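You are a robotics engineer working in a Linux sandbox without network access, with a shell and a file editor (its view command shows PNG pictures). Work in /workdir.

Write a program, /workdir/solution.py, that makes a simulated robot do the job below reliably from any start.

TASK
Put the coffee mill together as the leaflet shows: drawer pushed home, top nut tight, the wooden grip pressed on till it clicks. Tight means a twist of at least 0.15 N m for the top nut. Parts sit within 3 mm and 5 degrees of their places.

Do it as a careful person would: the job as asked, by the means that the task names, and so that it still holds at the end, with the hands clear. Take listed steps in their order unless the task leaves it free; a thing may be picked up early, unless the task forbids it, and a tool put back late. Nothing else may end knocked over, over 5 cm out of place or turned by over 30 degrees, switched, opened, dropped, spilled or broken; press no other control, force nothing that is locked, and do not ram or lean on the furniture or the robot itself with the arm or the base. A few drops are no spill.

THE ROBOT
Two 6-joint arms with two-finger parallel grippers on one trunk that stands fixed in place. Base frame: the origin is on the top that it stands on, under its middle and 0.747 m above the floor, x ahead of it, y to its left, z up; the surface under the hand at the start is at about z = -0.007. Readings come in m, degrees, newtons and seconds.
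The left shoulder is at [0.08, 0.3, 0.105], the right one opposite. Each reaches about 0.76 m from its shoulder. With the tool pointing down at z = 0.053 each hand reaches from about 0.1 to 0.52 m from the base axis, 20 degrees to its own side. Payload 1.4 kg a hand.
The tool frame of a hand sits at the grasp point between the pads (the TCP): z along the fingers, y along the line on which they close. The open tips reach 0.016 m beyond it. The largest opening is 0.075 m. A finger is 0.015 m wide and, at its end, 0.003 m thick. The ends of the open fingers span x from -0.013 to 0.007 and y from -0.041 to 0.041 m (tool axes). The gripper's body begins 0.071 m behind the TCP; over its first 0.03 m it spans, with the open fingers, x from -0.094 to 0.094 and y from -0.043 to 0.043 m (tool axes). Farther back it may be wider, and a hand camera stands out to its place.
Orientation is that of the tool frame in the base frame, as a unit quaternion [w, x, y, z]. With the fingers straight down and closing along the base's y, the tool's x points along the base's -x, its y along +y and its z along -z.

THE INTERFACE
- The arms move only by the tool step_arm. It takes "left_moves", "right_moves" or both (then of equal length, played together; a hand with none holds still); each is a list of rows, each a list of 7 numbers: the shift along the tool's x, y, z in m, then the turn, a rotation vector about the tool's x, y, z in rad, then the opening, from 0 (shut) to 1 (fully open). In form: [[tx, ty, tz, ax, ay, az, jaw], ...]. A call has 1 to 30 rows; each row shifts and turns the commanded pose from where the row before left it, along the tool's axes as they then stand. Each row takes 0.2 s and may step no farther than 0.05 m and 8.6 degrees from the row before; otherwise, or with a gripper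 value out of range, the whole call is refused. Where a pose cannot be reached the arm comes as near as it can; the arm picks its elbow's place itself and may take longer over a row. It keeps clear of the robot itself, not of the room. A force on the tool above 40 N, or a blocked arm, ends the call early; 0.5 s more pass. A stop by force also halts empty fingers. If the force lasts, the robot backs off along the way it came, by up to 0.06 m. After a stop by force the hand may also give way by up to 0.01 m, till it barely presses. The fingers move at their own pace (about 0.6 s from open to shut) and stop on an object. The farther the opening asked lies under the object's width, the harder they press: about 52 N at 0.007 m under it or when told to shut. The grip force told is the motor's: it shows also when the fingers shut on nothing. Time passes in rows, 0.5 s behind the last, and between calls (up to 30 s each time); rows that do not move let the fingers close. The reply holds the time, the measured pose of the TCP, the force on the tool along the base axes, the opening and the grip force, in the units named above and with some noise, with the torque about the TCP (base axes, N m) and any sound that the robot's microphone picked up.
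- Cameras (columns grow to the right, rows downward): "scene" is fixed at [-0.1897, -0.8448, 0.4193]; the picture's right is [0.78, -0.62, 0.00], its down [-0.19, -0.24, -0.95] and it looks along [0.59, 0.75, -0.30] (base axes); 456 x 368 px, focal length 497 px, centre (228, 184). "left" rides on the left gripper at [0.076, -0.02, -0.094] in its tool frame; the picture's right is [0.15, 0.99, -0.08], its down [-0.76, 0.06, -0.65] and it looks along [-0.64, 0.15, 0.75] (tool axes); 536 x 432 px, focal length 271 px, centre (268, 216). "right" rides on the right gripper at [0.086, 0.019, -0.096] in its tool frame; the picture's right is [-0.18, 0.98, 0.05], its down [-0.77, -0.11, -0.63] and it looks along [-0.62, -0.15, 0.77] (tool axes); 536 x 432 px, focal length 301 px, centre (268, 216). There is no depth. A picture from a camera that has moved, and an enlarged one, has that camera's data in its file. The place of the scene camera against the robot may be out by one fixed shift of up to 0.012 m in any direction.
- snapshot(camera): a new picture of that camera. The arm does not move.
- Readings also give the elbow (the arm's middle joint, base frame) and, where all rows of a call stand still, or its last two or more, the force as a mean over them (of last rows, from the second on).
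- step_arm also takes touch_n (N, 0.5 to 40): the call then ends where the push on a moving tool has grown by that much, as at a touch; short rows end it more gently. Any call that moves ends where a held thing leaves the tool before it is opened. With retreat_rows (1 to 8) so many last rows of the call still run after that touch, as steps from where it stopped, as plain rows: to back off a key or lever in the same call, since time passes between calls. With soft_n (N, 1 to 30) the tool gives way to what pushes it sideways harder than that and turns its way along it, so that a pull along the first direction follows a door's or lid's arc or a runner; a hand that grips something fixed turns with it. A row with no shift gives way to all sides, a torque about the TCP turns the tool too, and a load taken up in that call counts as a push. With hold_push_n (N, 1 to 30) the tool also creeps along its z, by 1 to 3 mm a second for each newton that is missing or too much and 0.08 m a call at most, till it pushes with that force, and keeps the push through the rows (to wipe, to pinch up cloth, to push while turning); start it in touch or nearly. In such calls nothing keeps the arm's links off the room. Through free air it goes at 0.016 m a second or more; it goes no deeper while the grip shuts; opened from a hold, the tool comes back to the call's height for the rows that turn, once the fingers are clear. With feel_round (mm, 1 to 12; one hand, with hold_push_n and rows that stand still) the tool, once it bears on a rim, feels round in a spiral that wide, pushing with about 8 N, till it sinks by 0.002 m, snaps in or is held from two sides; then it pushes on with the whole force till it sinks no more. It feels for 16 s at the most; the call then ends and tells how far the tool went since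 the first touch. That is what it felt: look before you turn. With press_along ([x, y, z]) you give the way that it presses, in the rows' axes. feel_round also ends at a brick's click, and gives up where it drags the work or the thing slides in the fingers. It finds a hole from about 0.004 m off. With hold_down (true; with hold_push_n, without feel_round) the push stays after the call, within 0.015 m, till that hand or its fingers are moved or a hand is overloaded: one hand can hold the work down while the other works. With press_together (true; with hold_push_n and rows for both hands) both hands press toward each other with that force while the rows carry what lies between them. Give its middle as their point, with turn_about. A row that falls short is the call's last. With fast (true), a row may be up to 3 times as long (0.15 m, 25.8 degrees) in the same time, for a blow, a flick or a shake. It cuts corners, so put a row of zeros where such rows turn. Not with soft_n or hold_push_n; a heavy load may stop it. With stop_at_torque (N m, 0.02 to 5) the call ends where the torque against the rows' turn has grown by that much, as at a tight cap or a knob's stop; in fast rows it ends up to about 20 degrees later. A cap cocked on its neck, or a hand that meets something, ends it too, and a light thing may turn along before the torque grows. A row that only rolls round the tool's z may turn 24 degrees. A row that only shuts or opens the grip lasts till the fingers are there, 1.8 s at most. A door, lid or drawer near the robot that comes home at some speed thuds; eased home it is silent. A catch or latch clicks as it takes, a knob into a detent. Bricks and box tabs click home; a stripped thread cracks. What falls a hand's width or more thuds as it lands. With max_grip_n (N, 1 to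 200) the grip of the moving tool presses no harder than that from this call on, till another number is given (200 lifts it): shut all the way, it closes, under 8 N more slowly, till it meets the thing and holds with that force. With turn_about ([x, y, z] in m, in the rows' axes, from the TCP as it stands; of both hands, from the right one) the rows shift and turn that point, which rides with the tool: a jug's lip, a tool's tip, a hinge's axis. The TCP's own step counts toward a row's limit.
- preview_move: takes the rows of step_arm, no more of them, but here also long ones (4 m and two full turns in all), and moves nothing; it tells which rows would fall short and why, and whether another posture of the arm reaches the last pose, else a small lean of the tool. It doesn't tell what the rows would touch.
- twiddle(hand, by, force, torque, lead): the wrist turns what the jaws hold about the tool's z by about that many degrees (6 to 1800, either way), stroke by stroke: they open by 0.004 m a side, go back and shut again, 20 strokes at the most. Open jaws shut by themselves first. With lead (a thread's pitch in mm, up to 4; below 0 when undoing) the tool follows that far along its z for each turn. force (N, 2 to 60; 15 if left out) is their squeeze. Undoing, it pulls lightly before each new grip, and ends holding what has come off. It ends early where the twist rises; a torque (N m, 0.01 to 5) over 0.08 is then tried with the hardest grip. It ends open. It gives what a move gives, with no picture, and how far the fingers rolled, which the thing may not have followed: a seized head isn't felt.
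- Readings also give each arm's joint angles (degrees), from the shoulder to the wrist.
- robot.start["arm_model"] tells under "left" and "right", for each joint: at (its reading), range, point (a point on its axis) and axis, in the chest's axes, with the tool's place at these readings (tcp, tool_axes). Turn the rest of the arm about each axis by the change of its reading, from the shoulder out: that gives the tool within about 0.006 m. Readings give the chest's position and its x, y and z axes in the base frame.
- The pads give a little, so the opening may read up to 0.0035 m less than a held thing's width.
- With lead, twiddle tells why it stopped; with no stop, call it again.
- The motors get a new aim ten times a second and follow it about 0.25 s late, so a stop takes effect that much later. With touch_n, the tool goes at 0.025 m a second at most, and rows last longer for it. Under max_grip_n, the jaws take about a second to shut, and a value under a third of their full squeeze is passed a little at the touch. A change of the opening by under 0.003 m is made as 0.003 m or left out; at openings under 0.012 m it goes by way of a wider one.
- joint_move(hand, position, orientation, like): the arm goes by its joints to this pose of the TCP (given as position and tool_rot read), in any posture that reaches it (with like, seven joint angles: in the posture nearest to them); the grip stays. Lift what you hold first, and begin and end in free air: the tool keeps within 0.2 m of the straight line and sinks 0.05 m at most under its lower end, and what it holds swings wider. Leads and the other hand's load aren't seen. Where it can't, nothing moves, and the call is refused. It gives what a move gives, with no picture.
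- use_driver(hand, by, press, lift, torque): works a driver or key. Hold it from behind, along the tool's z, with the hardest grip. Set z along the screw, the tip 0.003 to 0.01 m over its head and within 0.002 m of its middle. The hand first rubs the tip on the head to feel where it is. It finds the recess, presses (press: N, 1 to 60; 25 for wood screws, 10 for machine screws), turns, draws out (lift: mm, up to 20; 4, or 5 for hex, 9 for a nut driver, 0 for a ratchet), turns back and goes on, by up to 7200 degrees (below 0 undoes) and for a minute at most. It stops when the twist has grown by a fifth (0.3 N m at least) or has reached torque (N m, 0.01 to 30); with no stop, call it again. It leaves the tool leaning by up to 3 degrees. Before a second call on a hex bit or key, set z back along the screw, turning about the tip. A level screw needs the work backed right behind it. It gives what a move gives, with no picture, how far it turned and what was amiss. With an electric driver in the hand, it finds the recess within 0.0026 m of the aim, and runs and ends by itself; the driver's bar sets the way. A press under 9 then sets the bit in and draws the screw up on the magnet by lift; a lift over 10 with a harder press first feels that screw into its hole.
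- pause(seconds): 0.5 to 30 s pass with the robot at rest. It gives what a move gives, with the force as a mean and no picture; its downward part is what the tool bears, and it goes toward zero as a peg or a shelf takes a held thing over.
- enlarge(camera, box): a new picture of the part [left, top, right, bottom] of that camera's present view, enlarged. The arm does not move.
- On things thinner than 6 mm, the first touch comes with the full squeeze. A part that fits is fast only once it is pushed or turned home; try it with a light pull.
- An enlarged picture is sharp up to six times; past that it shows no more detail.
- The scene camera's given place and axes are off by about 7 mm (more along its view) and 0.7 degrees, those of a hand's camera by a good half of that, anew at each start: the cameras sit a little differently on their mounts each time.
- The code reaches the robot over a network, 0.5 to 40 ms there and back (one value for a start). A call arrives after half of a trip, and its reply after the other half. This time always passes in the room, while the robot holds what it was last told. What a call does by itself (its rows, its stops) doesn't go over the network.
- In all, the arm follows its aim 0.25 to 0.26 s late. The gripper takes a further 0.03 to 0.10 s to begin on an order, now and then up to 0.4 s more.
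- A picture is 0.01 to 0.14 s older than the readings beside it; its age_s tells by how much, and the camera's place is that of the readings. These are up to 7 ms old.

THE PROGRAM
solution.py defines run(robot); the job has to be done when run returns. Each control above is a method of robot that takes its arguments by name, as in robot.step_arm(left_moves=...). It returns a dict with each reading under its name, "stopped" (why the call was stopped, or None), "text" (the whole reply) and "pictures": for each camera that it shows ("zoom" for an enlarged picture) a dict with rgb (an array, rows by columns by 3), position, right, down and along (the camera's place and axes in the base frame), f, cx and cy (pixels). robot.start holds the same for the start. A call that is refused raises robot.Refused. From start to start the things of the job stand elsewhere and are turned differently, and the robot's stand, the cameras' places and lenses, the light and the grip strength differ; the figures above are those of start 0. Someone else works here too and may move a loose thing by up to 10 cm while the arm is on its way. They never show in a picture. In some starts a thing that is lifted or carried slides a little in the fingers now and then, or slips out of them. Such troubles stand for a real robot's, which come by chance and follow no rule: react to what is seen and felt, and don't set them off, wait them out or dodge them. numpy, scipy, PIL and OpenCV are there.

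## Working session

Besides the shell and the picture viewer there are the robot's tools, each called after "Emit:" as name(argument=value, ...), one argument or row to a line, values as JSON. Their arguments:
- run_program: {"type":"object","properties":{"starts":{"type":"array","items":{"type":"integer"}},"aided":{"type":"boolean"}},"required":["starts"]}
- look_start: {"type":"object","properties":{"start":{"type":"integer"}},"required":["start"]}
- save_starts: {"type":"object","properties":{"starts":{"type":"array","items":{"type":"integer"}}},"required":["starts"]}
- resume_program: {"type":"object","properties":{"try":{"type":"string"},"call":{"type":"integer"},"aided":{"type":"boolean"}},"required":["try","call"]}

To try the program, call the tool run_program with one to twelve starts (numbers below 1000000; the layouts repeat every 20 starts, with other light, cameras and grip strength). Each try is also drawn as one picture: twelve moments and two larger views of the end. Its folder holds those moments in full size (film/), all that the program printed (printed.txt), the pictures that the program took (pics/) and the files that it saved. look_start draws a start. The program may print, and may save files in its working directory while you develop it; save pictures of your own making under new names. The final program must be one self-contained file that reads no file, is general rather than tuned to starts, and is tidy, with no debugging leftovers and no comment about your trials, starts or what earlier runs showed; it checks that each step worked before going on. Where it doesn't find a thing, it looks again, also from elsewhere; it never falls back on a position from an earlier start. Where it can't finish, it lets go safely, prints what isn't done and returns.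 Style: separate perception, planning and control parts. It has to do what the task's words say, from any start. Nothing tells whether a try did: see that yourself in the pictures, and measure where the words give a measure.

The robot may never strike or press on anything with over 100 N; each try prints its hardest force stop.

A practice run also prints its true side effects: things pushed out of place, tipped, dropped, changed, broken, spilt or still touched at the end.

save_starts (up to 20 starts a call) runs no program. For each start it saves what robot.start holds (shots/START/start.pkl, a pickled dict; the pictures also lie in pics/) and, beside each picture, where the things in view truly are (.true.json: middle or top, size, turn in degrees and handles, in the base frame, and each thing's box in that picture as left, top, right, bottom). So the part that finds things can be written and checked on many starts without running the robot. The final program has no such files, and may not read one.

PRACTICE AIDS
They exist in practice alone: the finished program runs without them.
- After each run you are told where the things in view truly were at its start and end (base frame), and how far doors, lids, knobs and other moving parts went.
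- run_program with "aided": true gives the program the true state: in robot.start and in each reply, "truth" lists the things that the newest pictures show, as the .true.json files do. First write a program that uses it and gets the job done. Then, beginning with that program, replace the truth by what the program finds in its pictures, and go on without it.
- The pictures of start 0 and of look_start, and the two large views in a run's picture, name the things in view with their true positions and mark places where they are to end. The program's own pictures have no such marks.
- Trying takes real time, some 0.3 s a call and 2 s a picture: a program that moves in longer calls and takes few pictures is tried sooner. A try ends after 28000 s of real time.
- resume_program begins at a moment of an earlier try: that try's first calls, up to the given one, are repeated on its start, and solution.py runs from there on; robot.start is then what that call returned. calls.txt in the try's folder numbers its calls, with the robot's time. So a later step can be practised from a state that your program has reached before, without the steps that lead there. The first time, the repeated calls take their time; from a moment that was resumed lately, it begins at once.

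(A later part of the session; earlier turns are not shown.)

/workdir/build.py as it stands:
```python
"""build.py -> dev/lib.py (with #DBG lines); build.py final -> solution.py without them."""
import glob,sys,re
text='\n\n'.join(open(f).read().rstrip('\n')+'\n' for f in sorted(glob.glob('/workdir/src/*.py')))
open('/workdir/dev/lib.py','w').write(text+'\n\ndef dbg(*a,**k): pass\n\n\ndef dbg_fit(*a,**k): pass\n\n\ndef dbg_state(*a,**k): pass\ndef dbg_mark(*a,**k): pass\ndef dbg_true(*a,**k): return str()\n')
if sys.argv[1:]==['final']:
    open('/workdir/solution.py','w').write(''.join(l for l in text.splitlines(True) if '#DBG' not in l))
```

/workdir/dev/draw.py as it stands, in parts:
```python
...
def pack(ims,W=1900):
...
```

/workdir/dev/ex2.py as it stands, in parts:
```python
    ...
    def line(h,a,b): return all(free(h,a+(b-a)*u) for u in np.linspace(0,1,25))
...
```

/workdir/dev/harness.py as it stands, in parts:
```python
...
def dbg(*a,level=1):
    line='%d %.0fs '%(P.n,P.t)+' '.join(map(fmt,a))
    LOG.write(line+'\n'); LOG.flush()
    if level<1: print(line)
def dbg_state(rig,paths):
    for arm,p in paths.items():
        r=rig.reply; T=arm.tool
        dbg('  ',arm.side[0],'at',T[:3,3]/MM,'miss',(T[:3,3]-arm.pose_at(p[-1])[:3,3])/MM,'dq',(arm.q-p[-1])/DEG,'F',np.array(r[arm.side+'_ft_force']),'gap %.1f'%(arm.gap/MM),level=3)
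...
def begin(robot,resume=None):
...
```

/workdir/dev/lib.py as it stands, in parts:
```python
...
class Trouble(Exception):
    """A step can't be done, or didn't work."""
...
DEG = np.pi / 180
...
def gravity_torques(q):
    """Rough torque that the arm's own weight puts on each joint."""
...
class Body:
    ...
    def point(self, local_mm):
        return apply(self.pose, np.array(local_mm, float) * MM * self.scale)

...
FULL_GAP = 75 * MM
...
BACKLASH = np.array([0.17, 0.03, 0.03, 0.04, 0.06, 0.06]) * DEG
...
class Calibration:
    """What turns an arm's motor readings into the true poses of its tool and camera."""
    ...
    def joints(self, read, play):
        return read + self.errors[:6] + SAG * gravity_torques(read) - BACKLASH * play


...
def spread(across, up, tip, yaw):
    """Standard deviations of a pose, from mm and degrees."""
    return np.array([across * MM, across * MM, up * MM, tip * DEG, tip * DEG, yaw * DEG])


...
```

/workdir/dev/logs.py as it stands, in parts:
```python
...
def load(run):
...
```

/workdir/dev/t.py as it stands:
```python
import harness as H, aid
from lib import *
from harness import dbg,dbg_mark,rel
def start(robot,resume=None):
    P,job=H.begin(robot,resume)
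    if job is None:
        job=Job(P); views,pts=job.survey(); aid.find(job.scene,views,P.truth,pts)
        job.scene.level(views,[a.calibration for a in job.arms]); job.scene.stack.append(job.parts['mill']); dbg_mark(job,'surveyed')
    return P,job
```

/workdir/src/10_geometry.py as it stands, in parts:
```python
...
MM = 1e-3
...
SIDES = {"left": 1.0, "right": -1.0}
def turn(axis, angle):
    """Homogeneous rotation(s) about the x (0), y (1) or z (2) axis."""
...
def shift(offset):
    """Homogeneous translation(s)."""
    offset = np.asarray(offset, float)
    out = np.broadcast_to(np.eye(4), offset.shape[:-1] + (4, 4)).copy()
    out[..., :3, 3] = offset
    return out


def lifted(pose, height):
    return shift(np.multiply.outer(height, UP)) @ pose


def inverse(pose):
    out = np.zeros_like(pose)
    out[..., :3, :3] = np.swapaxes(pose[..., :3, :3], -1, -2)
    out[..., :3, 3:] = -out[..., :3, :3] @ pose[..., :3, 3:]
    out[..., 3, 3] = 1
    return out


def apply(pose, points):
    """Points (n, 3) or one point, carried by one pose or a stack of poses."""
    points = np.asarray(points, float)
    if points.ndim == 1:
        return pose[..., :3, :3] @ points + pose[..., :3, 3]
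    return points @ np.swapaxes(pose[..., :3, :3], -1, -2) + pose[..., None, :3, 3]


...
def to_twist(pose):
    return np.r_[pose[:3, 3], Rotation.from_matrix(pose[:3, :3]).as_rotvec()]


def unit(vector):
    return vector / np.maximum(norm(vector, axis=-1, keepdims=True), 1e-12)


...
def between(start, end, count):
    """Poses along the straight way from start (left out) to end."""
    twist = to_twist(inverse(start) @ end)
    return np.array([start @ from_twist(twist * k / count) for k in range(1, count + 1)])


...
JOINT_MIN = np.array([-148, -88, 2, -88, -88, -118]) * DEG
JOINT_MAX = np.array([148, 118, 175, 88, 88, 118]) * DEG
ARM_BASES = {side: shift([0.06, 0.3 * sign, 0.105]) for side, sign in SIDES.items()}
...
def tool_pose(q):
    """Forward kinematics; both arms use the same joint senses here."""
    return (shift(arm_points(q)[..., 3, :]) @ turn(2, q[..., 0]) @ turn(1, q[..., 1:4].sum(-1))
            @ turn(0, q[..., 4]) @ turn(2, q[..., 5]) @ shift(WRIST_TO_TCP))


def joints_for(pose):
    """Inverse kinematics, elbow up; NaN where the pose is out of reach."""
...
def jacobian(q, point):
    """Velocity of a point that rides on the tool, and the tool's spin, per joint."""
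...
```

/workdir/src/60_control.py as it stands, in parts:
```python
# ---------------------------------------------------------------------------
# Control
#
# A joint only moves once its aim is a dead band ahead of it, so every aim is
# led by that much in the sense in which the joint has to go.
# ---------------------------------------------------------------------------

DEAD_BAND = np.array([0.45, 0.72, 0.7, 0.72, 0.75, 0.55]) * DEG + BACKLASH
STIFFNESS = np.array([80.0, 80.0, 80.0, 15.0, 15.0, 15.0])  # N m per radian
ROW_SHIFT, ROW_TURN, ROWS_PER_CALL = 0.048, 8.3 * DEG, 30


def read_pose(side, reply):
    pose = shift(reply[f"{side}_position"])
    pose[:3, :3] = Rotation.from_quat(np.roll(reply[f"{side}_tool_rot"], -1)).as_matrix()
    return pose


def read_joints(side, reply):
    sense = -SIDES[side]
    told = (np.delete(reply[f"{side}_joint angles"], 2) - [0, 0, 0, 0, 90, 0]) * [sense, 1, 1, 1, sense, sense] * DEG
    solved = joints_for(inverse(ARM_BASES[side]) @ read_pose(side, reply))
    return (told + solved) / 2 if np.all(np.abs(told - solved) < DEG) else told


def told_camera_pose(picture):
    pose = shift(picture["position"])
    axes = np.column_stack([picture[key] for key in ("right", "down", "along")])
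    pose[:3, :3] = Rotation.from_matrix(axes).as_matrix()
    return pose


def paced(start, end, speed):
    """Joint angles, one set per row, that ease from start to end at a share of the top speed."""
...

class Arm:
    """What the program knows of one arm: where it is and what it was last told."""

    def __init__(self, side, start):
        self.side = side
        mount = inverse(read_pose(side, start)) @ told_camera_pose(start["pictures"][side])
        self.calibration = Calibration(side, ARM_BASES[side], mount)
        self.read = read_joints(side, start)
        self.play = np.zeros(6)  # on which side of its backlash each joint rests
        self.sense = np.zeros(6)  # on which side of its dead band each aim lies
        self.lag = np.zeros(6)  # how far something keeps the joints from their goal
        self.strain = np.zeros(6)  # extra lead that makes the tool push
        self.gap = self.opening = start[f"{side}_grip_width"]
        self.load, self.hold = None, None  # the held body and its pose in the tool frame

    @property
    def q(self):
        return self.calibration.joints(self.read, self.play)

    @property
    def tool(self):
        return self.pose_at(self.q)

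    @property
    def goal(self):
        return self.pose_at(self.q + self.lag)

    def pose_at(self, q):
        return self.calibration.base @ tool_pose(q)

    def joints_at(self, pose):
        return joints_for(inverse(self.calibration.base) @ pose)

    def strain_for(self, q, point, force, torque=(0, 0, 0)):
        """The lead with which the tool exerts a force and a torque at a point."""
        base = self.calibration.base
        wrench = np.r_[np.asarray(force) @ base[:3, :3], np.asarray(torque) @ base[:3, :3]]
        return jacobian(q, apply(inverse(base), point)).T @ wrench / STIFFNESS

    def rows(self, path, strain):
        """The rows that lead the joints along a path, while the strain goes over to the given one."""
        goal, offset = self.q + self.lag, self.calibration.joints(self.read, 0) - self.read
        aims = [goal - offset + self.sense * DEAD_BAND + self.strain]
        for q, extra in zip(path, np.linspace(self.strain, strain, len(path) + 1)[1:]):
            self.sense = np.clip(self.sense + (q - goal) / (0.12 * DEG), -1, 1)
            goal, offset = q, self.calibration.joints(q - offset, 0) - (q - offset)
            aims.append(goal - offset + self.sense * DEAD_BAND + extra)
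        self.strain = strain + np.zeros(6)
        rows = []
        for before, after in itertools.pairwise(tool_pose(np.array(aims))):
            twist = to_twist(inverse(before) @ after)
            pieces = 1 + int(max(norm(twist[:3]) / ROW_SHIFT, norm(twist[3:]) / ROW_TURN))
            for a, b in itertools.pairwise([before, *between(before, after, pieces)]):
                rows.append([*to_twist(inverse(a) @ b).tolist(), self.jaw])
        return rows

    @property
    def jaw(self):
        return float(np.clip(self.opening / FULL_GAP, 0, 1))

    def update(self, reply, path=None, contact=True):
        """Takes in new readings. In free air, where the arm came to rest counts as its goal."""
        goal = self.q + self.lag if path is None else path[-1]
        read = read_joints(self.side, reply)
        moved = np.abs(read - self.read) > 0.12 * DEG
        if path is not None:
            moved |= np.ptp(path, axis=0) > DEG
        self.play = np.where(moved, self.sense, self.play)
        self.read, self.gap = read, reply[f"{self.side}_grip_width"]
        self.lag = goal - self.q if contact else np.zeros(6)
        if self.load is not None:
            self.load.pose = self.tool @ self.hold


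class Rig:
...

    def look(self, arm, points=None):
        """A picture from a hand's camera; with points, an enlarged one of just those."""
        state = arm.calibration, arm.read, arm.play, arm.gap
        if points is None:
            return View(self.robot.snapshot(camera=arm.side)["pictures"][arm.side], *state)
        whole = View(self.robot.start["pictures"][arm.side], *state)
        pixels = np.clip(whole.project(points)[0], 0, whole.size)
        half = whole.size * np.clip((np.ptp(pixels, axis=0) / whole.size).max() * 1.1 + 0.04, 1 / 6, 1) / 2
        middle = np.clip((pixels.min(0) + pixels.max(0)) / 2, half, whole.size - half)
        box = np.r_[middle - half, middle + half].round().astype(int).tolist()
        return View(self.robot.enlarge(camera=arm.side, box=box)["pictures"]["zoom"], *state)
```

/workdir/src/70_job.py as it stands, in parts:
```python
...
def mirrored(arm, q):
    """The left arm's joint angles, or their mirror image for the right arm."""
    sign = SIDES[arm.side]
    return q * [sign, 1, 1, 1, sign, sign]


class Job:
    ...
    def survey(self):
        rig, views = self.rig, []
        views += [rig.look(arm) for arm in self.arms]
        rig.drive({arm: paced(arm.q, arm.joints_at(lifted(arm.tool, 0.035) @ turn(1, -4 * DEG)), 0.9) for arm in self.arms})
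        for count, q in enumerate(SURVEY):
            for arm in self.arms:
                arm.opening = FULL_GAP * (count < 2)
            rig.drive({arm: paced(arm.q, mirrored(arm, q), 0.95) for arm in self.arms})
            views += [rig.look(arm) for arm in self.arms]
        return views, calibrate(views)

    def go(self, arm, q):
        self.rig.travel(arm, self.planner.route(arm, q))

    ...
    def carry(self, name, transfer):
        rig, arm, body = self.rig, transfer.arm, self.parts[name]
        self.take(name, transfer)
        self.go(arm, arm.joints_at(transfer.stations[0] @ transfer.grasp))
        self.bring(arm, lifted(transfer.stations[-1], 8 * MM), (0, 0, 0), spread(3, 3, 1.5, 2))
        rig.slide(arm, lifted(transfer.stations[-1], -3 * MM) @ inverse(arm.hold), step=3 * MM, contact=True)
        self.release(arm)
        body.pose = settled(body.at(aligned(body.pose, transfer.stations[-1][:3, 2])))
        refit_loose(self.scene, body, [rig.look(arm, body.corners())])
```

Emit:
run_program(
  starts=[6,27],
)

```text
start 6: the program ran to its end; ended at 237 s after 175 calls; force stops 0; side effects: none; picture: runs/016_start6/film.png
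truly, at the start (base frame, m): mill body middle [0.405, -0.061, 0.05], turned 104.0 degrees; mill drawer middle [0.291, 0.072, 0.016], turned 104.0 degrees; burr shaft middle [0.437, -0.176, 0.074], turned -90.0 degrees; ring burr middle [0.29, -0.121, 0.009], turned 105.0 degrees; copper hopper middle [0.425, 0.227, 0.029], turned 52.0 degrees; hopper lid middle [0.427, 0.08, 0.01], turned -22.0 degrees; thrust collar middle [0.228, -0.128, 0.004], turned -95.0 degrees; crank middle [0.354, -0.302, 0.013], turned -141.0 degrees; top nut middle [0.199, -0.227, 0.008], turned 174.0 degrees; crank grip middle [0.128, -0.162, 0.011], turned -174.0 degrees; tube cap middle [0.397, 0.321, 0.007], turned -55.0 degrees; tube cap middle [0.301, 0.371, 0.007], turned -130.0 degrees; burr holder middle [0.437, -0.176, 0.011], turned -82.0 degrees; tube cap middle [0.394, 0.44, 0.007], turned -88.0 degrees; tube cap middle [0.329, 0.438, 0.007], turned -88.0 degrees; tube cap middle [0.469, 0.464, 0.007], turned -58.0 degrees
truly, at the end (base frame, m): mill body middle [0.405, -0.061, 0.05], turned 104.0 degrees; mill drawer middle [0.291, 0.072, 0.016], turned 104.0 degrees; burr shaft middle [0.437, -0.176, 0.074], turned -90.0 degrees; ring burr middle [0.29, -0.121, 0.009], turned 105.0 degrees; copper hopper middle [0.425, 0.227, 0.029], turned 52.0 degrees; hopper lid middle [0.427, 0.08, 0.01], turned -22.0 degrees; thrust collar middle [0.228, -0.128, 0.004], turned -95.0 degrees; crank middle [0.354, -0.302, 0.013], turned -141.0 degrees; top nut middle [0.199, -0.227, 0.008], turned 174.0 degrees; crank grip middle [0.128, -0.162, 0.011], turned -174.0 degrees; tube cap middle [0.397, 0.321, 0.007], turned -55.0 degrees; burr holder middle [0.437, -0.176, 0.011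], turned -82.0 degrees; tube cap middle [0.469, 0.464, 0.007], turned -58.0 degrees; tube cap middle [0.394, 0.44, 0.007], turned -88.0 degrees; tube cap middle [0.301, 0.371, 0.007], turned -130.0 degrees; tube cap middle [0.329, 0.438, 0.007], turned -88.0 degrees

start 27: the program ran to its end; ended at 240 s after 175 calls; force stops 0; side effects: none; picture: runs/016_start27/film.png
truly, at the start (base frame, m): mill body middle [0.307, 0.004, 0.048], turned 113.0 degrees; mill drawer middle [0.207, 0.168, 0.014], turned -102.0 degrees; burr shaft middle [0.488, -0.168, 0.072], turned 68.0 degrees; ring burr middle [0.389, 0.221, 0.007], turned 63.0 degrees; copper hopper middle [0.287, 0.345, 0.027], turned 92.0 degrees; hopper lid middle [0.521, 0.355, 0.008], turned -163.0 degrees; thrust collar middle [0.592, -0.248, 0.002], turned -60.0 degrees; crank middle [0.457, -0.307, 0.011], turned -160.0 degrees; top nut middle [0.412, 0.038, 0.006], turned 18.0 degrees; crank grip middle [0.319, -0.124, 0.009], turned 2.0 degrees; tube cap middle [0.376, 0.406, 0.006], turned -44.0 degrees; tube cap middle [0.446, 0.432, 0.006], turned -79.0 degrees; burr holder middle [0.488, -0.168, 0.009], turned -103.0 degrees; tube cap middle [0.517, 0.468, 0.006], turned -81.0 degrees; tube cap middle [0.465, 0.562, 0.006], turned -98.0 degrees; scrap tray middle [0.48, -0.596, 0.015], turned -54.0 degrees
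truly, at the end (base frame, m): mill body middle [0.307, 0.004, 0.048], turned 113.0 degrees; mill drawer middle [0.207, 0.168, 0.014], turned -102.0 degrees; burr shaft middle [0.488, -0.168, 0.072], turned 68.0 degrees; ring burr middle [0.389, 0.221, 0.007], turned 63.0 degrees; copper hopper middle [0.287, 0.345, 0.027], turned 92.0 degrees; hopper lid middle [0.521, 0.355, 0.008], turned -163.0 degrees; thrust collar middle [0.592, -0.248, 0.002], turned -60.0 degrees; crank middle [0.457, -0.307, 0.011], turned -160.0 degrees; top nut middle [0.412, 0.038, 0.006], turned 18.0 degrees; crank grip middle [0.319, -0.124, 0.009], turned 2.0 degrees; tube cap middle [0.446, 0.432, 0.006], turned -79.0 degrees; burr holder middle [0.488, -0.168, 0.009], turned -103.0 degrees; tube cap middle [0.517, 0.468, 0.006], turned -81.0 degrees; tube cap middle [0.376, 0.406, 0.006], turned -44.0 degrees; leaflet middle [0.631, 0.019, 0.122], turned -88.0 degrees; tube cap middle [0.303, 0.44, 0.006], turned -87.0 degrees
```

```bash
cd /workdir && cat > tmp/plot.py <<'E'
import cv2,numpy as np
def scat(sets,xr,yr,title,W=310,H=240,gx=1,gy=.5,lines=False):
    im=np.full((H,W,3),255,np.uint8); f=lambda x,y:(int((x-xr[0])/(xr[1]-xr[0])*W),int(H-(y-yr[0])/(yr[1]-yr[0])*H))
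    for x in np.arange(np.ceil(xr[0]/gx),xr[1]/gx)*gx: cv2.line(im,f(x,yr[0]),f(x,yr[1]),(225,)*3 if abs(x)>1e-9 else (120,)*3)
    for y in np.arange(np.ceil(yr[0]/gy),yr[1]/gy)*gy: cv2.line(im,f(xr[0],y),f(xr[1],y),(225,)*3 if abs(y)>1e-9 else (120,)*3)
    C=[(0,0,220),(0,160,0),(220,0,0),(0,160,200),(200,0,200),(0,0,0),(180,180,0)]
    for k,(X,Y) in enumerate(sets):
        for x,y in zip(X,Y): cv2.circle(im,f(x,y),2,C[k%7],-1)
        if lines: cv2.polylines(im,[np.int32([f(x,y) for x,y in zip(X,Y)])],False,C[k%7])
    cv2.putText(im,title,(4,14),0,.45,(0,0,0)); im[-1]=0; im[:,-1]=0
    return im
E
cat > tmp/fr2.py <<'E'
from logs import *
import draw
from plot import scat
ims=[]
for s in (6,27):
    log=pickle.load(open(f'/workdir/runs/016_start{s}/log.pkl','rb'))
    D=np.array([l[2] for l in log])
    for h in (0,1):
        aim,q=D[:,h,0]/DEG,D[:,h,1]/DEG
        for j in range(6):
            sets=[]
            for p in range(7):
                i=np.arange(p*25+1,p*25+25); sets.append((aim[i,j]-q[i-1,j],aim[i,j]-q[i,j]))
            ims.append(scat(sets,(-5,5),(-2.2,2.2),f's{s} h{h} J{j+1}'))
cv2.imwrite('tmp/m.png',draw.pack(ims,1900))
print(np.array([gravity_torques(D[p*25,0,0]) for p in range(7)]))
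E
./py tmp/fr2.py
```

```text
[[ 0.    6.57  5.22  0.53  0.    0.  ]
 [ 0.    1.43  5.32  0.63 -0.    0.  ]
 [ 0.    5.4   5.4   0.63 -0.1  -0.01]
 [ 0.    7.86  5.2   0.63 -0.    0.  ]
 [ 0.    5.13  5.13  0.44  0.13  0.01]
 [ 0.    9.97  5.51  0.82  0.    0.  ]
 [ 0.    6.48  5.8   0.99  0.    0.  ]]
```

View /workdir/tmp/m.png

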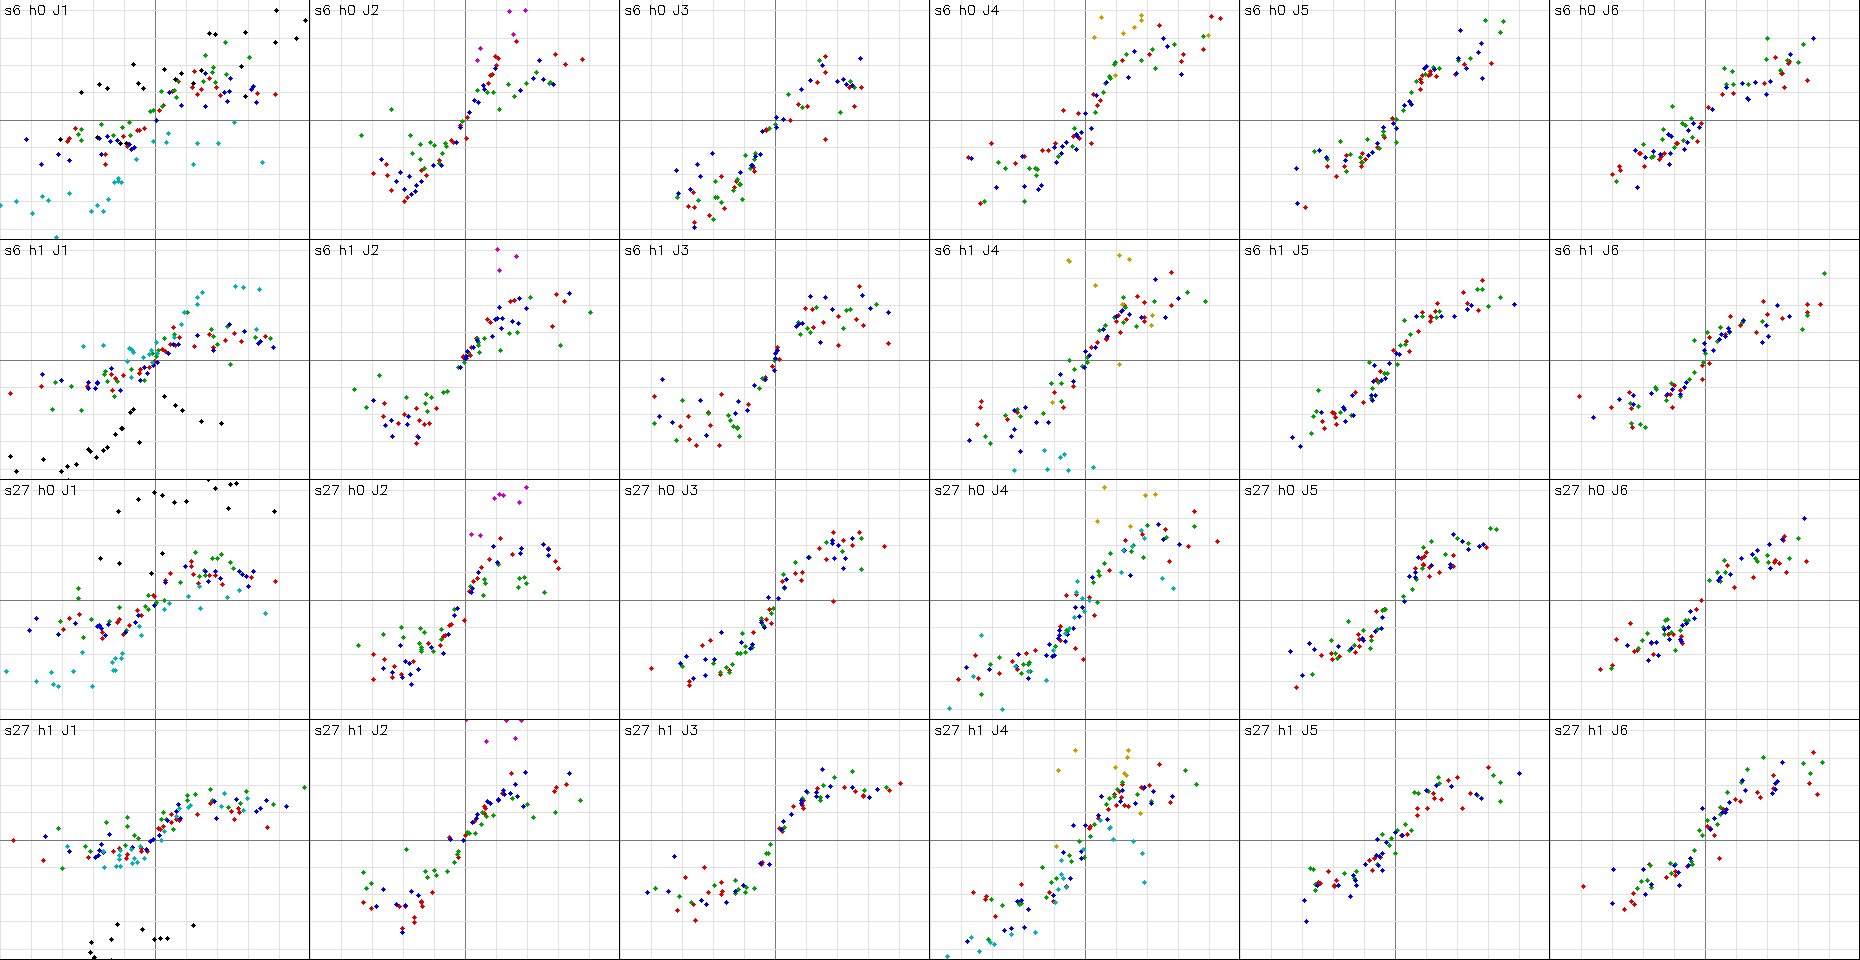

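```bash
cd /workdir && cat > tmp/fr3.py <<'E'
from logs import *
import draw
from plot import scat
ims=[]
log=pickle.load(open('/workdir/runs/014_start6/log.pkl','rb'))
for tags in (('tiny','slow'),('pulse',),('dither','run')):
    D=np.array(sum((log[t] for t in tags),[]))
    for j in range(6):
        n=np.arange(len(D)); ims.append(scat([(n,D[:,0,1,j]),(n,D[:,1,1,j]),(n,D[:,0,0,j])],(0,len(D)),(-1.6,1.6),f'{tags} J{j+1}',gx=10,lines=True))
cv2.imwrite('tmp/m.png',draw.pack(ims,1900))
E
./py tmp/fr3.py
```

```text
(no output)
```

View /workdir/tmp/m.png

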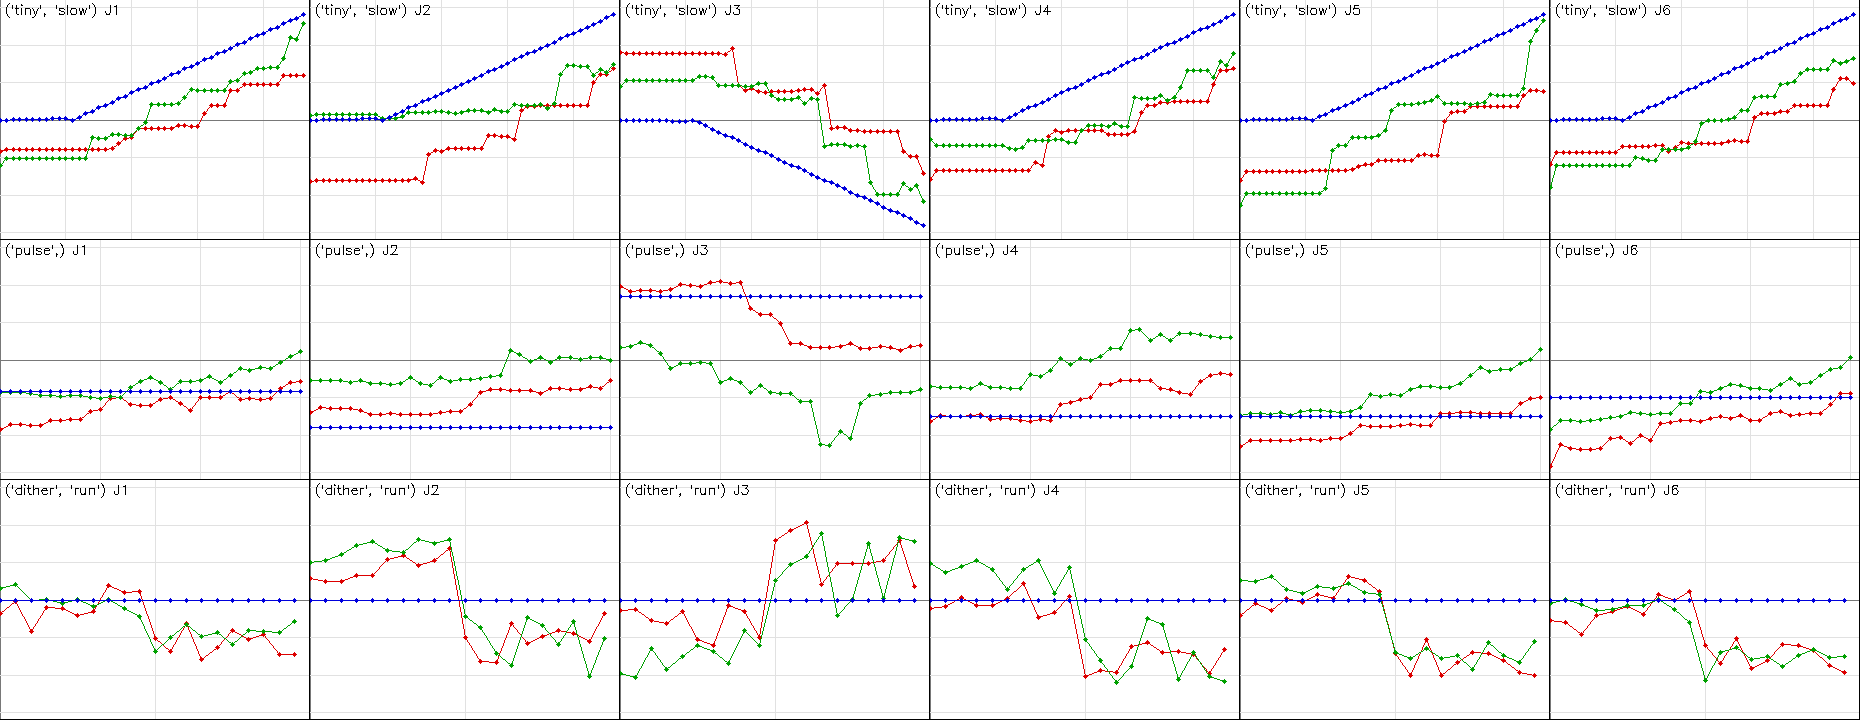

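```bash
cd /workdir
python3 - <<'E'
p='/workdir/src/60_control.py'; s=open(p).read()
a=s.index('def told_camera_pose'); b=s.index('class Arm:'); mid=s[a:b]
look=s[s.index('    def look('):]
s='''# ---------------------------------------------------------------------------
# Control: moving soft, sticky joints
#
# A joint only moves once its aim is a dead band ahead of it, so every aim is
# led by that much in the sense in which the joint has to go. Slow aims make a
# joint stick and jump; small corrections are therefore given as short pulses.
# ---------------------------------------------------------------------------

DEAD_BAND = np.array([0.45, 0.4, 0.45, 0.6, 0.85, 0.6]) * DEG
DEAD_BAND_PER_LOAD = np.array([0, 0.09, 0.1, 0.5, 0.5, 0]) * DEG  # per N m of gravity torque
STIFFNESS = np.array([80.0, 80.0, 80.0, 15.0, 15.0, 15.0])  # N m per radian
ROW_SHIFT, ROW_TURN, ROWS_PER_CALL = 0.048, 8.3 * DEG, 30
SHOULDER = np.eye(6)[1]


def read_pose(side, reply):
    pose = shift(reply[f"{side}_position"])
    pose[:3, :3] = Rotation.from_quat(np.roll(reply[f"{side}_tool_rot"], -1)).as_matrix()
    return pose


def read_joints(side, reply):
    """The joint readings, refined by the tool's pose, which is told more finely."""
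    sense = -SIDES[side]
    told = (np.delete(reply[f"{side}_joint angles"], 2) - [0, 0, 0, 0, 90, 0]) * [sense, 1, 1, 1, sense, sense] * DEG
    tool = tool_pose(told)
    weights = np.repeat([9, 0.8], 3)
    miss = pose_error(tool, inverse(ARM_BASES[side]) @ read_pose(side, reply), tool[:3, 3]) * weights
    slopes = jacobian(told, tool[:3, 3]) * weights[:, None]
    return told + np.linalg.solve(slopes.T @ slopes + np.eye(6), slopes.T @ miss)


'''+mid+'''class Arm:
    """What the program knows of one arm: where it is and what it was last told."""

    def __init__(self, side, start):
        self.side = side
        mount = inverse(read_pose(side, start)) @ told_camera_pose(start["pictures"][side])
        self.calibration = Calibration(side, ARM_BASES[side], mount)
        self.read = self.aim = read_joints(side, start)
        self.play = np.zeros(6)  # on which side of its backlash each joint rests
        self.sense = np.zeros(6)  # on which side of its dead band each aim lies
        self.friction = np.ones(6)  # this arm's dead bands against the usual ones
        self.boost = np.full((2, 6), 0.2 * DEG)  # what a pulse needs beyond the dead band, down and up
        self.strain = np.zeros(6)  # extra lead that makes the tool push or carry
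        self.gap = self.opening = start[f"{side}_grip_width"]
        self.load, self.hold = None, None  # the held body and its pose in the tool frame

    @property
    def q(self):
        return self.calibration.joints(self.read, self.play)

    @property
    def tool(self):
        return self.pose_at(self.q)

    @property
    def jaw(self):
        return float(np.clip(self.opening / FULL_GAP, 0, 1))

    def pose_at(self, q):
        return self.calibration.base @ tool_pose(q)

    def joints_at(self, pose):
        return joints_for(inverse(self.calibration.base) @ pose)

    def slopes(self, point):
        """How each joint moves a point that rides on the tool, and turns the tool."""
        base = self.calibration.base
        return np.kron(np.eye(2), base[:3, :3]) @ jacobian(self.q, apply(inverse(base), point))

    def strain_for(self, point, force, torque=(0, 0, 0)):
        """The lead with which the tool exerts a force and a torque at a point."""
        return self.slopes(point).T @ np.r_[force, torque] / STIFFNESS

    def dead_band(self, q):
        return self.friction * (DEAD_BAND + DEAD_BAND_PER_LOAD * np.abs(gravity_torques(q)))

    def aim_for(self, q, sense):
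        read = q - self.calibration.errors[:6]
        return read + q - self.calibration.joints(read, np.where(sense, sense, self.play)) + sense * self.dead_band(q)

    def aims_along(self, path, strain):
        """The aims that lead the joints along a path, while the strain goes over to the given one."""
        aims, self.sense = [], np.zeros(6)
        strains = np.linspace(self.strain, strain, len(path) + 1)[1:]
        for before, q, self.strain in zip([self.q, *path], path, strains):
            self.sense = np.clip(self.sense + (q - before) / (0.15 * DEG), -1, 1)
            aims.append(self.aim_for(q, self.sense) + self.strain)
        return aims

    def rows(self, aims):
        rows = []
        for before, after in itertools.pairwise(tool_pose(np.array([self.aim, *aims]))):
            twist = to_twist(inverse(before) @ after)
            pieces = 1 + int(max(norm(twist[:3]) / ROW_SHIFT, norm(twist[3:]) / ROW_TURN))
            for a, b in itertools.pairwise([before, *between(before, after, pieces)]):
                rows.append([*to_twist(inverse(a) @ b).tolist(), self.jaw])
        self.aim = aims[-1]
        return rows

    def update(self, reply):
        read = read_joints(self.side, reply)
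        change = (read - self.read) * (np.abs(read - self.read) > 0.08 * DEG)
        self.play = np.where(np.abs(change) > 2 * DEG, self.sense, np.clip(self.play + change / BACKLASH, -1, 1))
        self.read, self.gap = read, reply[f"{self.side}_grip_width"]
        if self.load is not None:
            self.load.pose = self.tool @ self.hold

    def learn(self):
        """After a move through free air, corrects the dead bands and the belief about the aim."""
        band, moved = self.dead_band(self.q), np.abs(self.sense) == 1
        lag = self.aim - self.strain - self.read
        plausible = np.clip(lag, -1.6 * band, 1.6 * band)
        surprise = (plausible - self.sense * band) * moved
        dbg("learn", lag / DEG, self.sense, self.friction * 10, level=4)  #DBG
        self.aim = self.aim - (lag - plausible) - np.where(np.abs(surprise) > 0.7 * DEG, 0.6, 0.2) * surprise
        self.friction = np.clip(self.friction * (1 + 0.1 * np.clip(self.sense * surprise / band, -0.5, 0.5)), 0.6, 1.7)


class Rig:
    """The robot's two arms and hand cameras."""

    def __init__(self, robot):
        self.robot = robot
        self.arms = {side: Arm(side, robot.start) for side in SIDES}
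        self.reply = robot.start

    def other(self, arm):
        return next(a for a in self.arms.values() if a is not arm)

    def send(self, aims, **options):
        """Plays one list of joint aims per arm; all motions come down to this."""
        rows = {arm: arm.rows(some) for arm, some in aims.items()}
        count = max(map(len, rows.values()))
        for arm, some in rows.items():
            some += [[0.0] * 6 + [arm.jaw]] * (count - len(some))
        for first in range(0, count, ROWS_PER_CALL):
            moves = {f"{arm.side}_moves": some[first:first + ROWS_PER_CALL] for arm, some in rows.items()}
            self.reply = self.robot.step_arm(**moves, **options)
            if self.reply["stopped"]:
                break
        for arm in self.arms.values():
            arm.update(self.reply)
        if self.reply["stopped"]:
            for arm in aims:
                arm.aim, arm.strain = arm.read, np.zeros(6)
            raise Trouble(f"an arm was stopped: {self.reply['stopped']}")

    def drive(self, paths, strain=None, **options):
        self.send({arm: arm.aims_along(path, arm.strain if strain is None else strain) for arm, path in paths.items()},
                  **options)
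        dbg_state(self, paths)  #DBG

    def travel(self, routes, speed=0.9):
        """Takes one arm or both through free air, by way of some joint waypoints."""
        self.drive({arm: np.vstack([paced(a, b, speed) for a, b in itertools.pairwise([arm.q, *route])])
                    for arm, route in routes.items()})
        for arm, route in routes.items():
            arm.learn()
            if norm(arm.tool[:3, 3] - arm.pose_at(route[-1])[:3, 3]) > 0.03:
                raise Trouble(f"the {arm.side} arm didn't get where it was sent")

    def slide(self, arm, pose, step=6 * MM, **options):
        """Moves the tool straight to a pose, by so much a row."""
        twist = to_twist(inverse(arm.tool) @ pose)
        path = arm.joints_at(between(arm.tool, pose, 1 + int(max(norm(twist[:3]), 0.08 * norm(twist[3:])) / step)))
        if not np.all((path > JOINT_MIN) & (path < JOINT_MAX)):
            raise Trouble(f"a pose is out of the {arm.side} arm's reach")
        self.drive({arm: path}, **options)

    def pulse(self, arm, nudge):
        """Kicks some joints on by a little, and learns how hard a kick each one needs."""
        before, arm.sense = arm.q, np.sign(nudge)
        side = (nudge > 0).astype(int), np.arange(6)
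        peak = arm.aim_for(before + nudge, arm.sense) + arm.sense * arm.boost[side] + 0.3 * nudge
        self.send({arm: [peak + arm.strain, arm.aim_for(before + nudge, np.zeros(6)) + arm.strain]})
        short = (before + nudge - arm.q) * arm.sense
        dbg("pulse", nudge / DEG * 10, (arm.q - before) / DEG * 10, arm.boost[side] / DEG * 10, level=4)  #DBG
        gain = np.where(short > 0.7 * np.abs(nudge), 0.22 * DEG, np.clip(0.5 * short, -0.25 * DEG, 0.15 * DEG))
        arm.boost[side] = np.clip(arm.boost[side] + gain, -0.4 * DEG, 1.2 * DEG)

    def trim(self, arm, pose, point, tolerance, tries=12, on_arc=False):
        """Nudges as few joints as will do, till a point on the tool and its turn are within tolerance.

        With `on_arc`, the arc on which the shoulder swings that point counts as the vertical.
        """
        rider = apply(inverse(pose), point)
        for count in range(tries):
            here = apply(arm.tool, rider)
            slopes, measure = arm.slopes(here), np.eye(6)
            if on_arc:
                measure[:2, 2] = -slopes[:2, 1] / slopes[2, 1]
            miss = measure @ pose_error(arm.tool, pose, here) / tolerance
            slopes = measure @ slopes / tolerance[:, None]
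            dbg("trim", count, miss * tolerance / [MM, MM, MM, DEG, DEG, DEG], level=2)  #DBG
            if np.abs(miss).max() < 1:
                return True
            choices = []
            for chosen in list(itertools.product((0, 1), repeat=6))[1:]:
                nudge = np.linalg.lstsq(slopes * chosen, miss, rcond=1e-6)[0] * chosen
                choices.append((norm(miss - slopes @ nudge) ** 2 + norm(slopes * chosen * PULSE_SCATTER) ** 2, nudge))
            nudge = min(choices, key=lambda choice: choice[0])[1]
            if np.abs(nudge).max() > 1.5 * DEG:
                self.drive({arm: np.linspace(arm.q, arm.q + nudge, 3)[1:]})
            else:
                self.pulse(arm, nudge)
        return False

    def relax(self, arm):
        """Takes the aim back to where the arm is, so that it pushes on nothing."""
        self.drive({arm: np.array([arm.q] * 2)}, strain=np.zeros(6))

    def set_gap(self, arm, opening, **options):
        arm.opening = opening
        self.drive({arm: np.array([arm.q] * 3)}, **options)

'''+look
s=s.replace("SHOULDER = ","PULSE_SCATTER = np.array([0.14, 0.18, 0.22, 0.12, 0.1, 0.1]) * DEG\nSHOULDER = ")
open(p,'w').write(s)
p='/workdir/src/10_geometry.py'; s=open(p).read()
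s=s.replace('''def unit(''','''def pose_error(pose, goal, point):
    """The shift of a point that rides on a pose, and the turn, that bring the pose to a goal."""
    motion = goal @ inverse(pose)
    return np.r_[apply(motion, point) - point, to_twist(motion)[3:]]


def unit(''')
open(p,'w').write(s)
p='/workdir/src/70_job.py'; s=open(p).read()
s=s.replace("rig.drive({arm: paced(arm.q, arm.joints_at(lifted(arm.tool, 0.035) @ turn(1, -4 * DEG)), 0.9) for arm in self.arms})","rig.travel({arm: [arm.joints_at(lifted(arm.tool, 0.035) @ turn(1, -4 * DEG))] for arm in self.arms})")
s=s.replace("rig.drive({arm: paced(arm.q, mirrored(arm, q), 0.95) for arm in self.arms})","rig.travel({arm: [mirrored(arm, q)] for arm in self.arms})")
s=s.replace("self.rig.travel(arm, self.planner.route(arm, q))","self.rig.travel({arm: self.planner.route(arm, q)})").replace(", contact=True","")
open(p,'w').write(s)
E
python3 build.py
cat > solution.py <<'E'
import sys; sys.path.insert(0,'/workdir/dev')
from t import *
def run(robot):
    P,_=H.begin(robot); rig=Rig(P); rng=np.random.default_rng(0)
    for arm in rig.arms.values():
        N=[];E=[];L=[]
        for k in range(14):
            q=mirrored(arm,np.array([0,10,75,62,0,0])*DEG+rng.uniform(-1,1,6)*[20,12,6,8,20,60]*DEG)
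            rig.travel({arm:[q-SHOULDER*2*DEG]}); L.append((arm.q-q+SHOULDER*2*DEG)/DEG)
            T=arm.pose_at(q); n=P.n; rig.trim(arm,T,T[:3,3],spread(.4,2,1,1),tries=20,on_arc=True); N.append(P.n-n)
            rig.drive({arm:np.linspace(arm.q,arm.q+SHOULDER*1.3*DEG,4)[1:]})
            e=arm.tool[:3,3]-T[:3,3]; s=arm.slopes(T[:3,3])[:3,1]; E.append(np.r_[(e-s*e[2]/s[2])[:2],e[2]]/MM)
        print(N,np.mean(E,0),np.std(E,0),np.std(L,0)*10,arm.friction*10,arm.boost.ravel()/DEG*10)
E
```

```text
(no output)
```

Emit:
run_program(
  starts=[6],
  aided=true,
)

```text
start 6: the program ran to its end; ended at 204 s after 153 calls; force stops 0; side effects: none; picture: runs/017_start6/film.png
truly, at the start (base frame, m): mill body middle [0.405, -0.061, 0.05], turned 104.0 degrees; mill drawer middle [0.291, 0.072, 0.016], turned 104.0 degrees; burr shaft middle [0.437, -0.176, 0.074], turned -90.0 degrees; ring burr middle [0.29, -0.121, 0.009], turned 105.0 degrees; copper hopper middle [0.425, 0.227, 0.029], turned 52.0 degrees; hopper lid middle [0.427, 0.08, 0.01], turned -22.0 degrees; thrust collar middle [0.228, -0.128, 0.004], turned -95.0 degrees; crank middle [0.354, -0.302, 0.013], turned -141.0 degrees; top nut middle [0.199, -0.227, 0.008], turned 174.0 degrees; crank grip middle [0.128, -0.162, 0.011], turned -174.0 degrees; tube cap middle [0.397, 0.321, 0.007], turned -55.0 degrees; tube cap middle [0.301, 0.371, 0.007], turned -130.0 degrees; burr holder middle [0.437, -0.176, 0.011], turned -82.0 degrees; tube cap middle [0.394, 0.44, 0.007], turned -88.0 degrees; tube cap middle [0.329, 0.438, 0.007], turned -88.0 degrees; tube cap middle [0.469, 0.464, 0.007], turned -58.0 degrees
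truly, at the end (base frame, m): mill body middle [0.405, -0.061, 0.05], turned 104.0 degrees; mill drawer middle [0.291, 0.072, 0.016], turned 104.0 degrees; burr shaft middle [0.439, -0.17, 0.074], turned -94.0 degrees; ring burr middle [0.29, -0.121, 0.009], turned 105.0 degrees; copper hopper middle [0.425, 0.227, 0.029], turned 52.0 degrees; hopper lid middle [0.427, 0.08, 0.01], turned -22.0 degrees; thrust collar middle [0.228, -0.128, 0.004], turned -95.0 degrees; crank middle [0.354, -0.302, 0.013], turned -141.0 degrees; top nut middle [0.199, -0.227, 0.008], turned 174.0 degrees; crank grip middle [0.128, -0.162, 0.011], turned -174.0 degrees; tube cap middle [0.394, 0.44, 0.007], turned -88.0 degrees; tube cap middle [0.469, 0.464, 0.007], turned -58.0 degrees; tube cap middle [0.329, 0.438, 0.007], turned -88.0 degrees; burr holder middle [0.437, -0.174, 0.011], turned -83.0 degrees; tube cap middle [0.397, 0.321, 0.007], turned -55.0 degrees; tube cap middle [0.301, 0.371, 0.007], turned -130.0 degrees
[6, 1, 1, 5, 5, 3, 2, 3, 3, 5, 3, 1, 3, 4] [-0.4  0.2 -9.4] [0.3 0.4 1.4] [1.9 2.7 3.8 2.2 2.4 2.7] [ 9.6 10.7  8.4  9.6  9.7 12.7] [ 2.   8.8  2.   7.6 10.3  8.   2.  10.5  2.   6.5  6.5  3.8]
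[4, 4, 8, 3, 6, 5, 3, 6, 3, 2, 4, 1, 1, 2] [-0.1 -0.  -6.6] [0.2 0.4 1.9] [1.4 3.5 5.4 2.7 3.6 4.9] [ 9.9  9.3  9.5  8.   9.5 13.8] [ 2.  11.7  2.  12.   4.9  5.3  2.   6.6  2.   4.9  9.1 11.2]
```

```bash
cd /workdir && tail -60 runs/017_start6/log.txt | cut -c1-150 | sed 's/  */ /g; s/\.[0-9]* /& /g; s/  / /g' | grep -v learn | head -45
```

```text
123 162s trim 2 [-1.9 0.6 2.1 0.4 0.3 -0.4]
124 162s pulse [ 0. -4.4 0. 4.2 0. 1.9] [-0.5 -0.6 -5.1 7.5 0.1 1.9] [2. 8.6 2. 7.6 5.9 7.6]
124 162s trim 3 [-0.6 0.5 0.3 0.2 0.2 -0.2]
125 163s pulse [0. 0. 0. 1.5 0. 3.8] [ 0.5 0.2 -0.1 3.7 0. 1.8] [ 2. 10.8 2. 6. 5.9 7.6]
125 163s trim 4 [ 0.9 -0.4 1.4 -0. -0.2 -0.1]
126 164s pulse [ 0. 0. 0. -2.1 0. -1.4] [ 0.2 0.1 -0.1 -0.2 0.2 -2.7] [ 2. 10.8 2. 6.1 5.9 4.6]
126 164s trim 5 [ 0.8 -0.3 1.4 0.2 -0.2 -0.3]
127 165s pulse [ 0. 0. 0. -1.8 0. 0. ] [ 0.7 0.2 -1.1 -0.2 0.7 -0.8] [ 2. 10.8 2. 8.3 5.9 4. ]
127 165s trim 6 [ 0.2 -0.3 0.8 0.3 -0.1 -0.4]
128 166s r at [ 453.7 -404.3 289.8] miss [ 0.7 -0.6 -0.1] dq [-0.1 0.2 -0.2 0. -0.1 -0. ] F [-4. 1.9 -4.2] gap 75.0
129 168s r at [ 466. -365. 248.3] miss [ 1.1 -2. 4.4] dq [-0.2 0.2 -1.1 0.4 0. -0.4] F [ 0.4 -1.8 2.5] gap 75.0
129 168s trim 0 [ -3. 2.5 -18. 0.8 2.4 -0.1]
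130 169s r at [ 468.5 -363.7 230.9] miss [-0.4 0.2 0.2] dq [ 0. -0. -0.1 0.2 -0.1 -0.3] F [-2. 0.9 -0.1] gap 75.0
130 169s trim 1 [ 0.8 -0.2 -0.6 -0.3 -0.6 -0.7]
131 170s pulse [ 0. 0. 0. -1.8 0. 0. ] [ 0. -0.3 0.1 -0. 0.1 -0.8] [ 2. 10.8 2. 10.5 5.9 4. ]
131 170s trim 2 [ 0.8 -0.1 -0.7 -0.2 -0.5 -0.8]
132 171s pulse [ 0. -0. 0. -1.9 0. 1.5] [ 0.5 0.4 -0.3 -2.2 0.3 0.1] [ 2. 10.8 2. 12. 5.9 8.5]
132 171s trim 3 [-0.3 -0.2 -1. -0.2 -0.3 -0.8]
133 172s r at [ 471.4 -364.3 224.2] miss [-0.8 0. 1.8] dq [-0. -0.3 0. 0.1 -0. -0. ] F [-0.7 -0.3 1.4] gap 75.0
134 175s r at [ 444.8 -356.2 260.9] miss [ 0.5 -1.2 -3.1] dq [-0.3 0.7 -0.3 0.4 -0.4 -0.7] F [ 5.7 -0.4 2.9] gap 75.0
134 175s trim 0 [ 0.6 0.8 -9.7 0.5 1.3 -0.5]
135 176s r at [ 449.8 -356.2 250. ] miss [ 0.7 0.3 -1.4] dq [-0. 0.3 -0. 0.1 -0.2 0.2] F [-3. 1.7 -2.4] gap 75.0
135 176s trim 1 [ 0. -0.6 1.2 -1. -0.4 -0. ]
136 177s pulse [ 0. -2.7 0. 0. 2.1 0. ] [ 0.3 -0.7 -0.3 -0. 2. -0.2] [ 2. 10.8 2. 11.9 9.2 4. ]
136 177s trim 2 [ 0. -0.2 0.8 -0.7 -0.4 0. ]
137 178s r at [ 451.9 -357.8 243.7] miss [-0.8 -0.2 1.7] dq [-0.1 -0.3 0. 0. -0. 0. ] F [-1.3 1.8 0.3] gap 75.0
138 183s r at [ 475.1 -312. 199.3] miss [-1.3 -1.3 1.5] dq [-0.2 -0.2 -0.1 0.3 0. 0. ] F [-7.6 -1.4 -4.8] gap 75.0
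138 183s trim 0 [ 0.6 1.3 -15.3 -0.1 2. 0.2]
139 184s r at [ 478.2 -310.7 187.1] miss [-0.6 -0.2 3.1] dq [ 0. -0.4 0. 0. 0. -0.2] F [-2.2 -0.3 -0.1] gap 75.0
139 184s trim 1 [ 0.5 0.2 -3.2 -0.1 0.2 -0.9]
140 185s pulse [ 0. 4.6 -0. -1.6 0. 4.3] [-0.7 8. -0.1 -0.5 0.1 3.4] [ 2. 8.3 2. 11.9 5.9 10.7]
140 185s trim 2 [ 0.4 0.5 2.4 -0.2 -0.5 -0.5]
141 186s pulse [ 0. -3.7 0. 0. -2.3 -3.2] [ 0. -4.2 -0.1 0.1 -3.9 -3.6] [ 2. 12. 2. 12. 5.9 4. ]
141 186s trim 3 [ 0.3 -0.4 -0.5 -0.4 -0.2 -1. ]
142 187s pulse [ 0. -0. 0. 0. 1.6 0. ] [-0.1 0.1 -0.1 0.4 1.7 -0.2] [ 2. 11.7 2. 12. 9.2 3.8]
142 187s trim 4 [ 0.4 0.2 -0.5 -0.3 -0.2 -1. ]
143 188s r at [ 480.8 -310.5 175.8] miss [0.2 0.1 0.5] dq [ 0. -0. -0.1 -0. -0. 0.1] F [-3. -0.9 -1. ] gap 75.0
144 190s r at [ 437.4 -212.3 284.6] miss [-1.1 -0.3 -1.7] dq [ 0.1 0.2 -0.1 0.6 0. -0.3] F [ 3.6 -0.3 3.7] gap 75.0
144 190s trim 0 [ 1.7 0.5 -11.1 -0.2 1.3 -0.3]
145 191s r at [ 443.4 -210.4 274.5] miss [-0.6 -0.5 1.1] dq [ 0. -0.1 -0.1 0.1 0.2 0.3] F [-2.8 -0.4 -1.4] gap 75.0
145 191s trim 1 [ 0.3 0.3 -1.1 0.2 0. 0.1]
146 192s r at [ 445.9 -209.9 268.8] miss [-1. -0.7 2.7] dq [ 0. -0.4 -0. 0.1 0.1 -0. ] F [-0.8 -0.8 0.8] gap 75.0
147 196s r at [ 426.7 -425.1 279. ] miss [-0.9 0.3 -1.3] dq [-0.3 -0.2 0.4 -0.1 -0.7 0.1] F [ 5.3 -0.7 4.6] gap 75.0
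147 196s trim 0 [ 1.2 -0.4 -11.6 0. 2. -0.1]
148 197s r at [ 433.3 -427.5 268. ] miss [ 0.2 -0.3 0.9] dq [-0.1 -0. -0.1 -0.1 -0.1 0. ] F [-1.5 0.5 -0.7] gap 75.0
```

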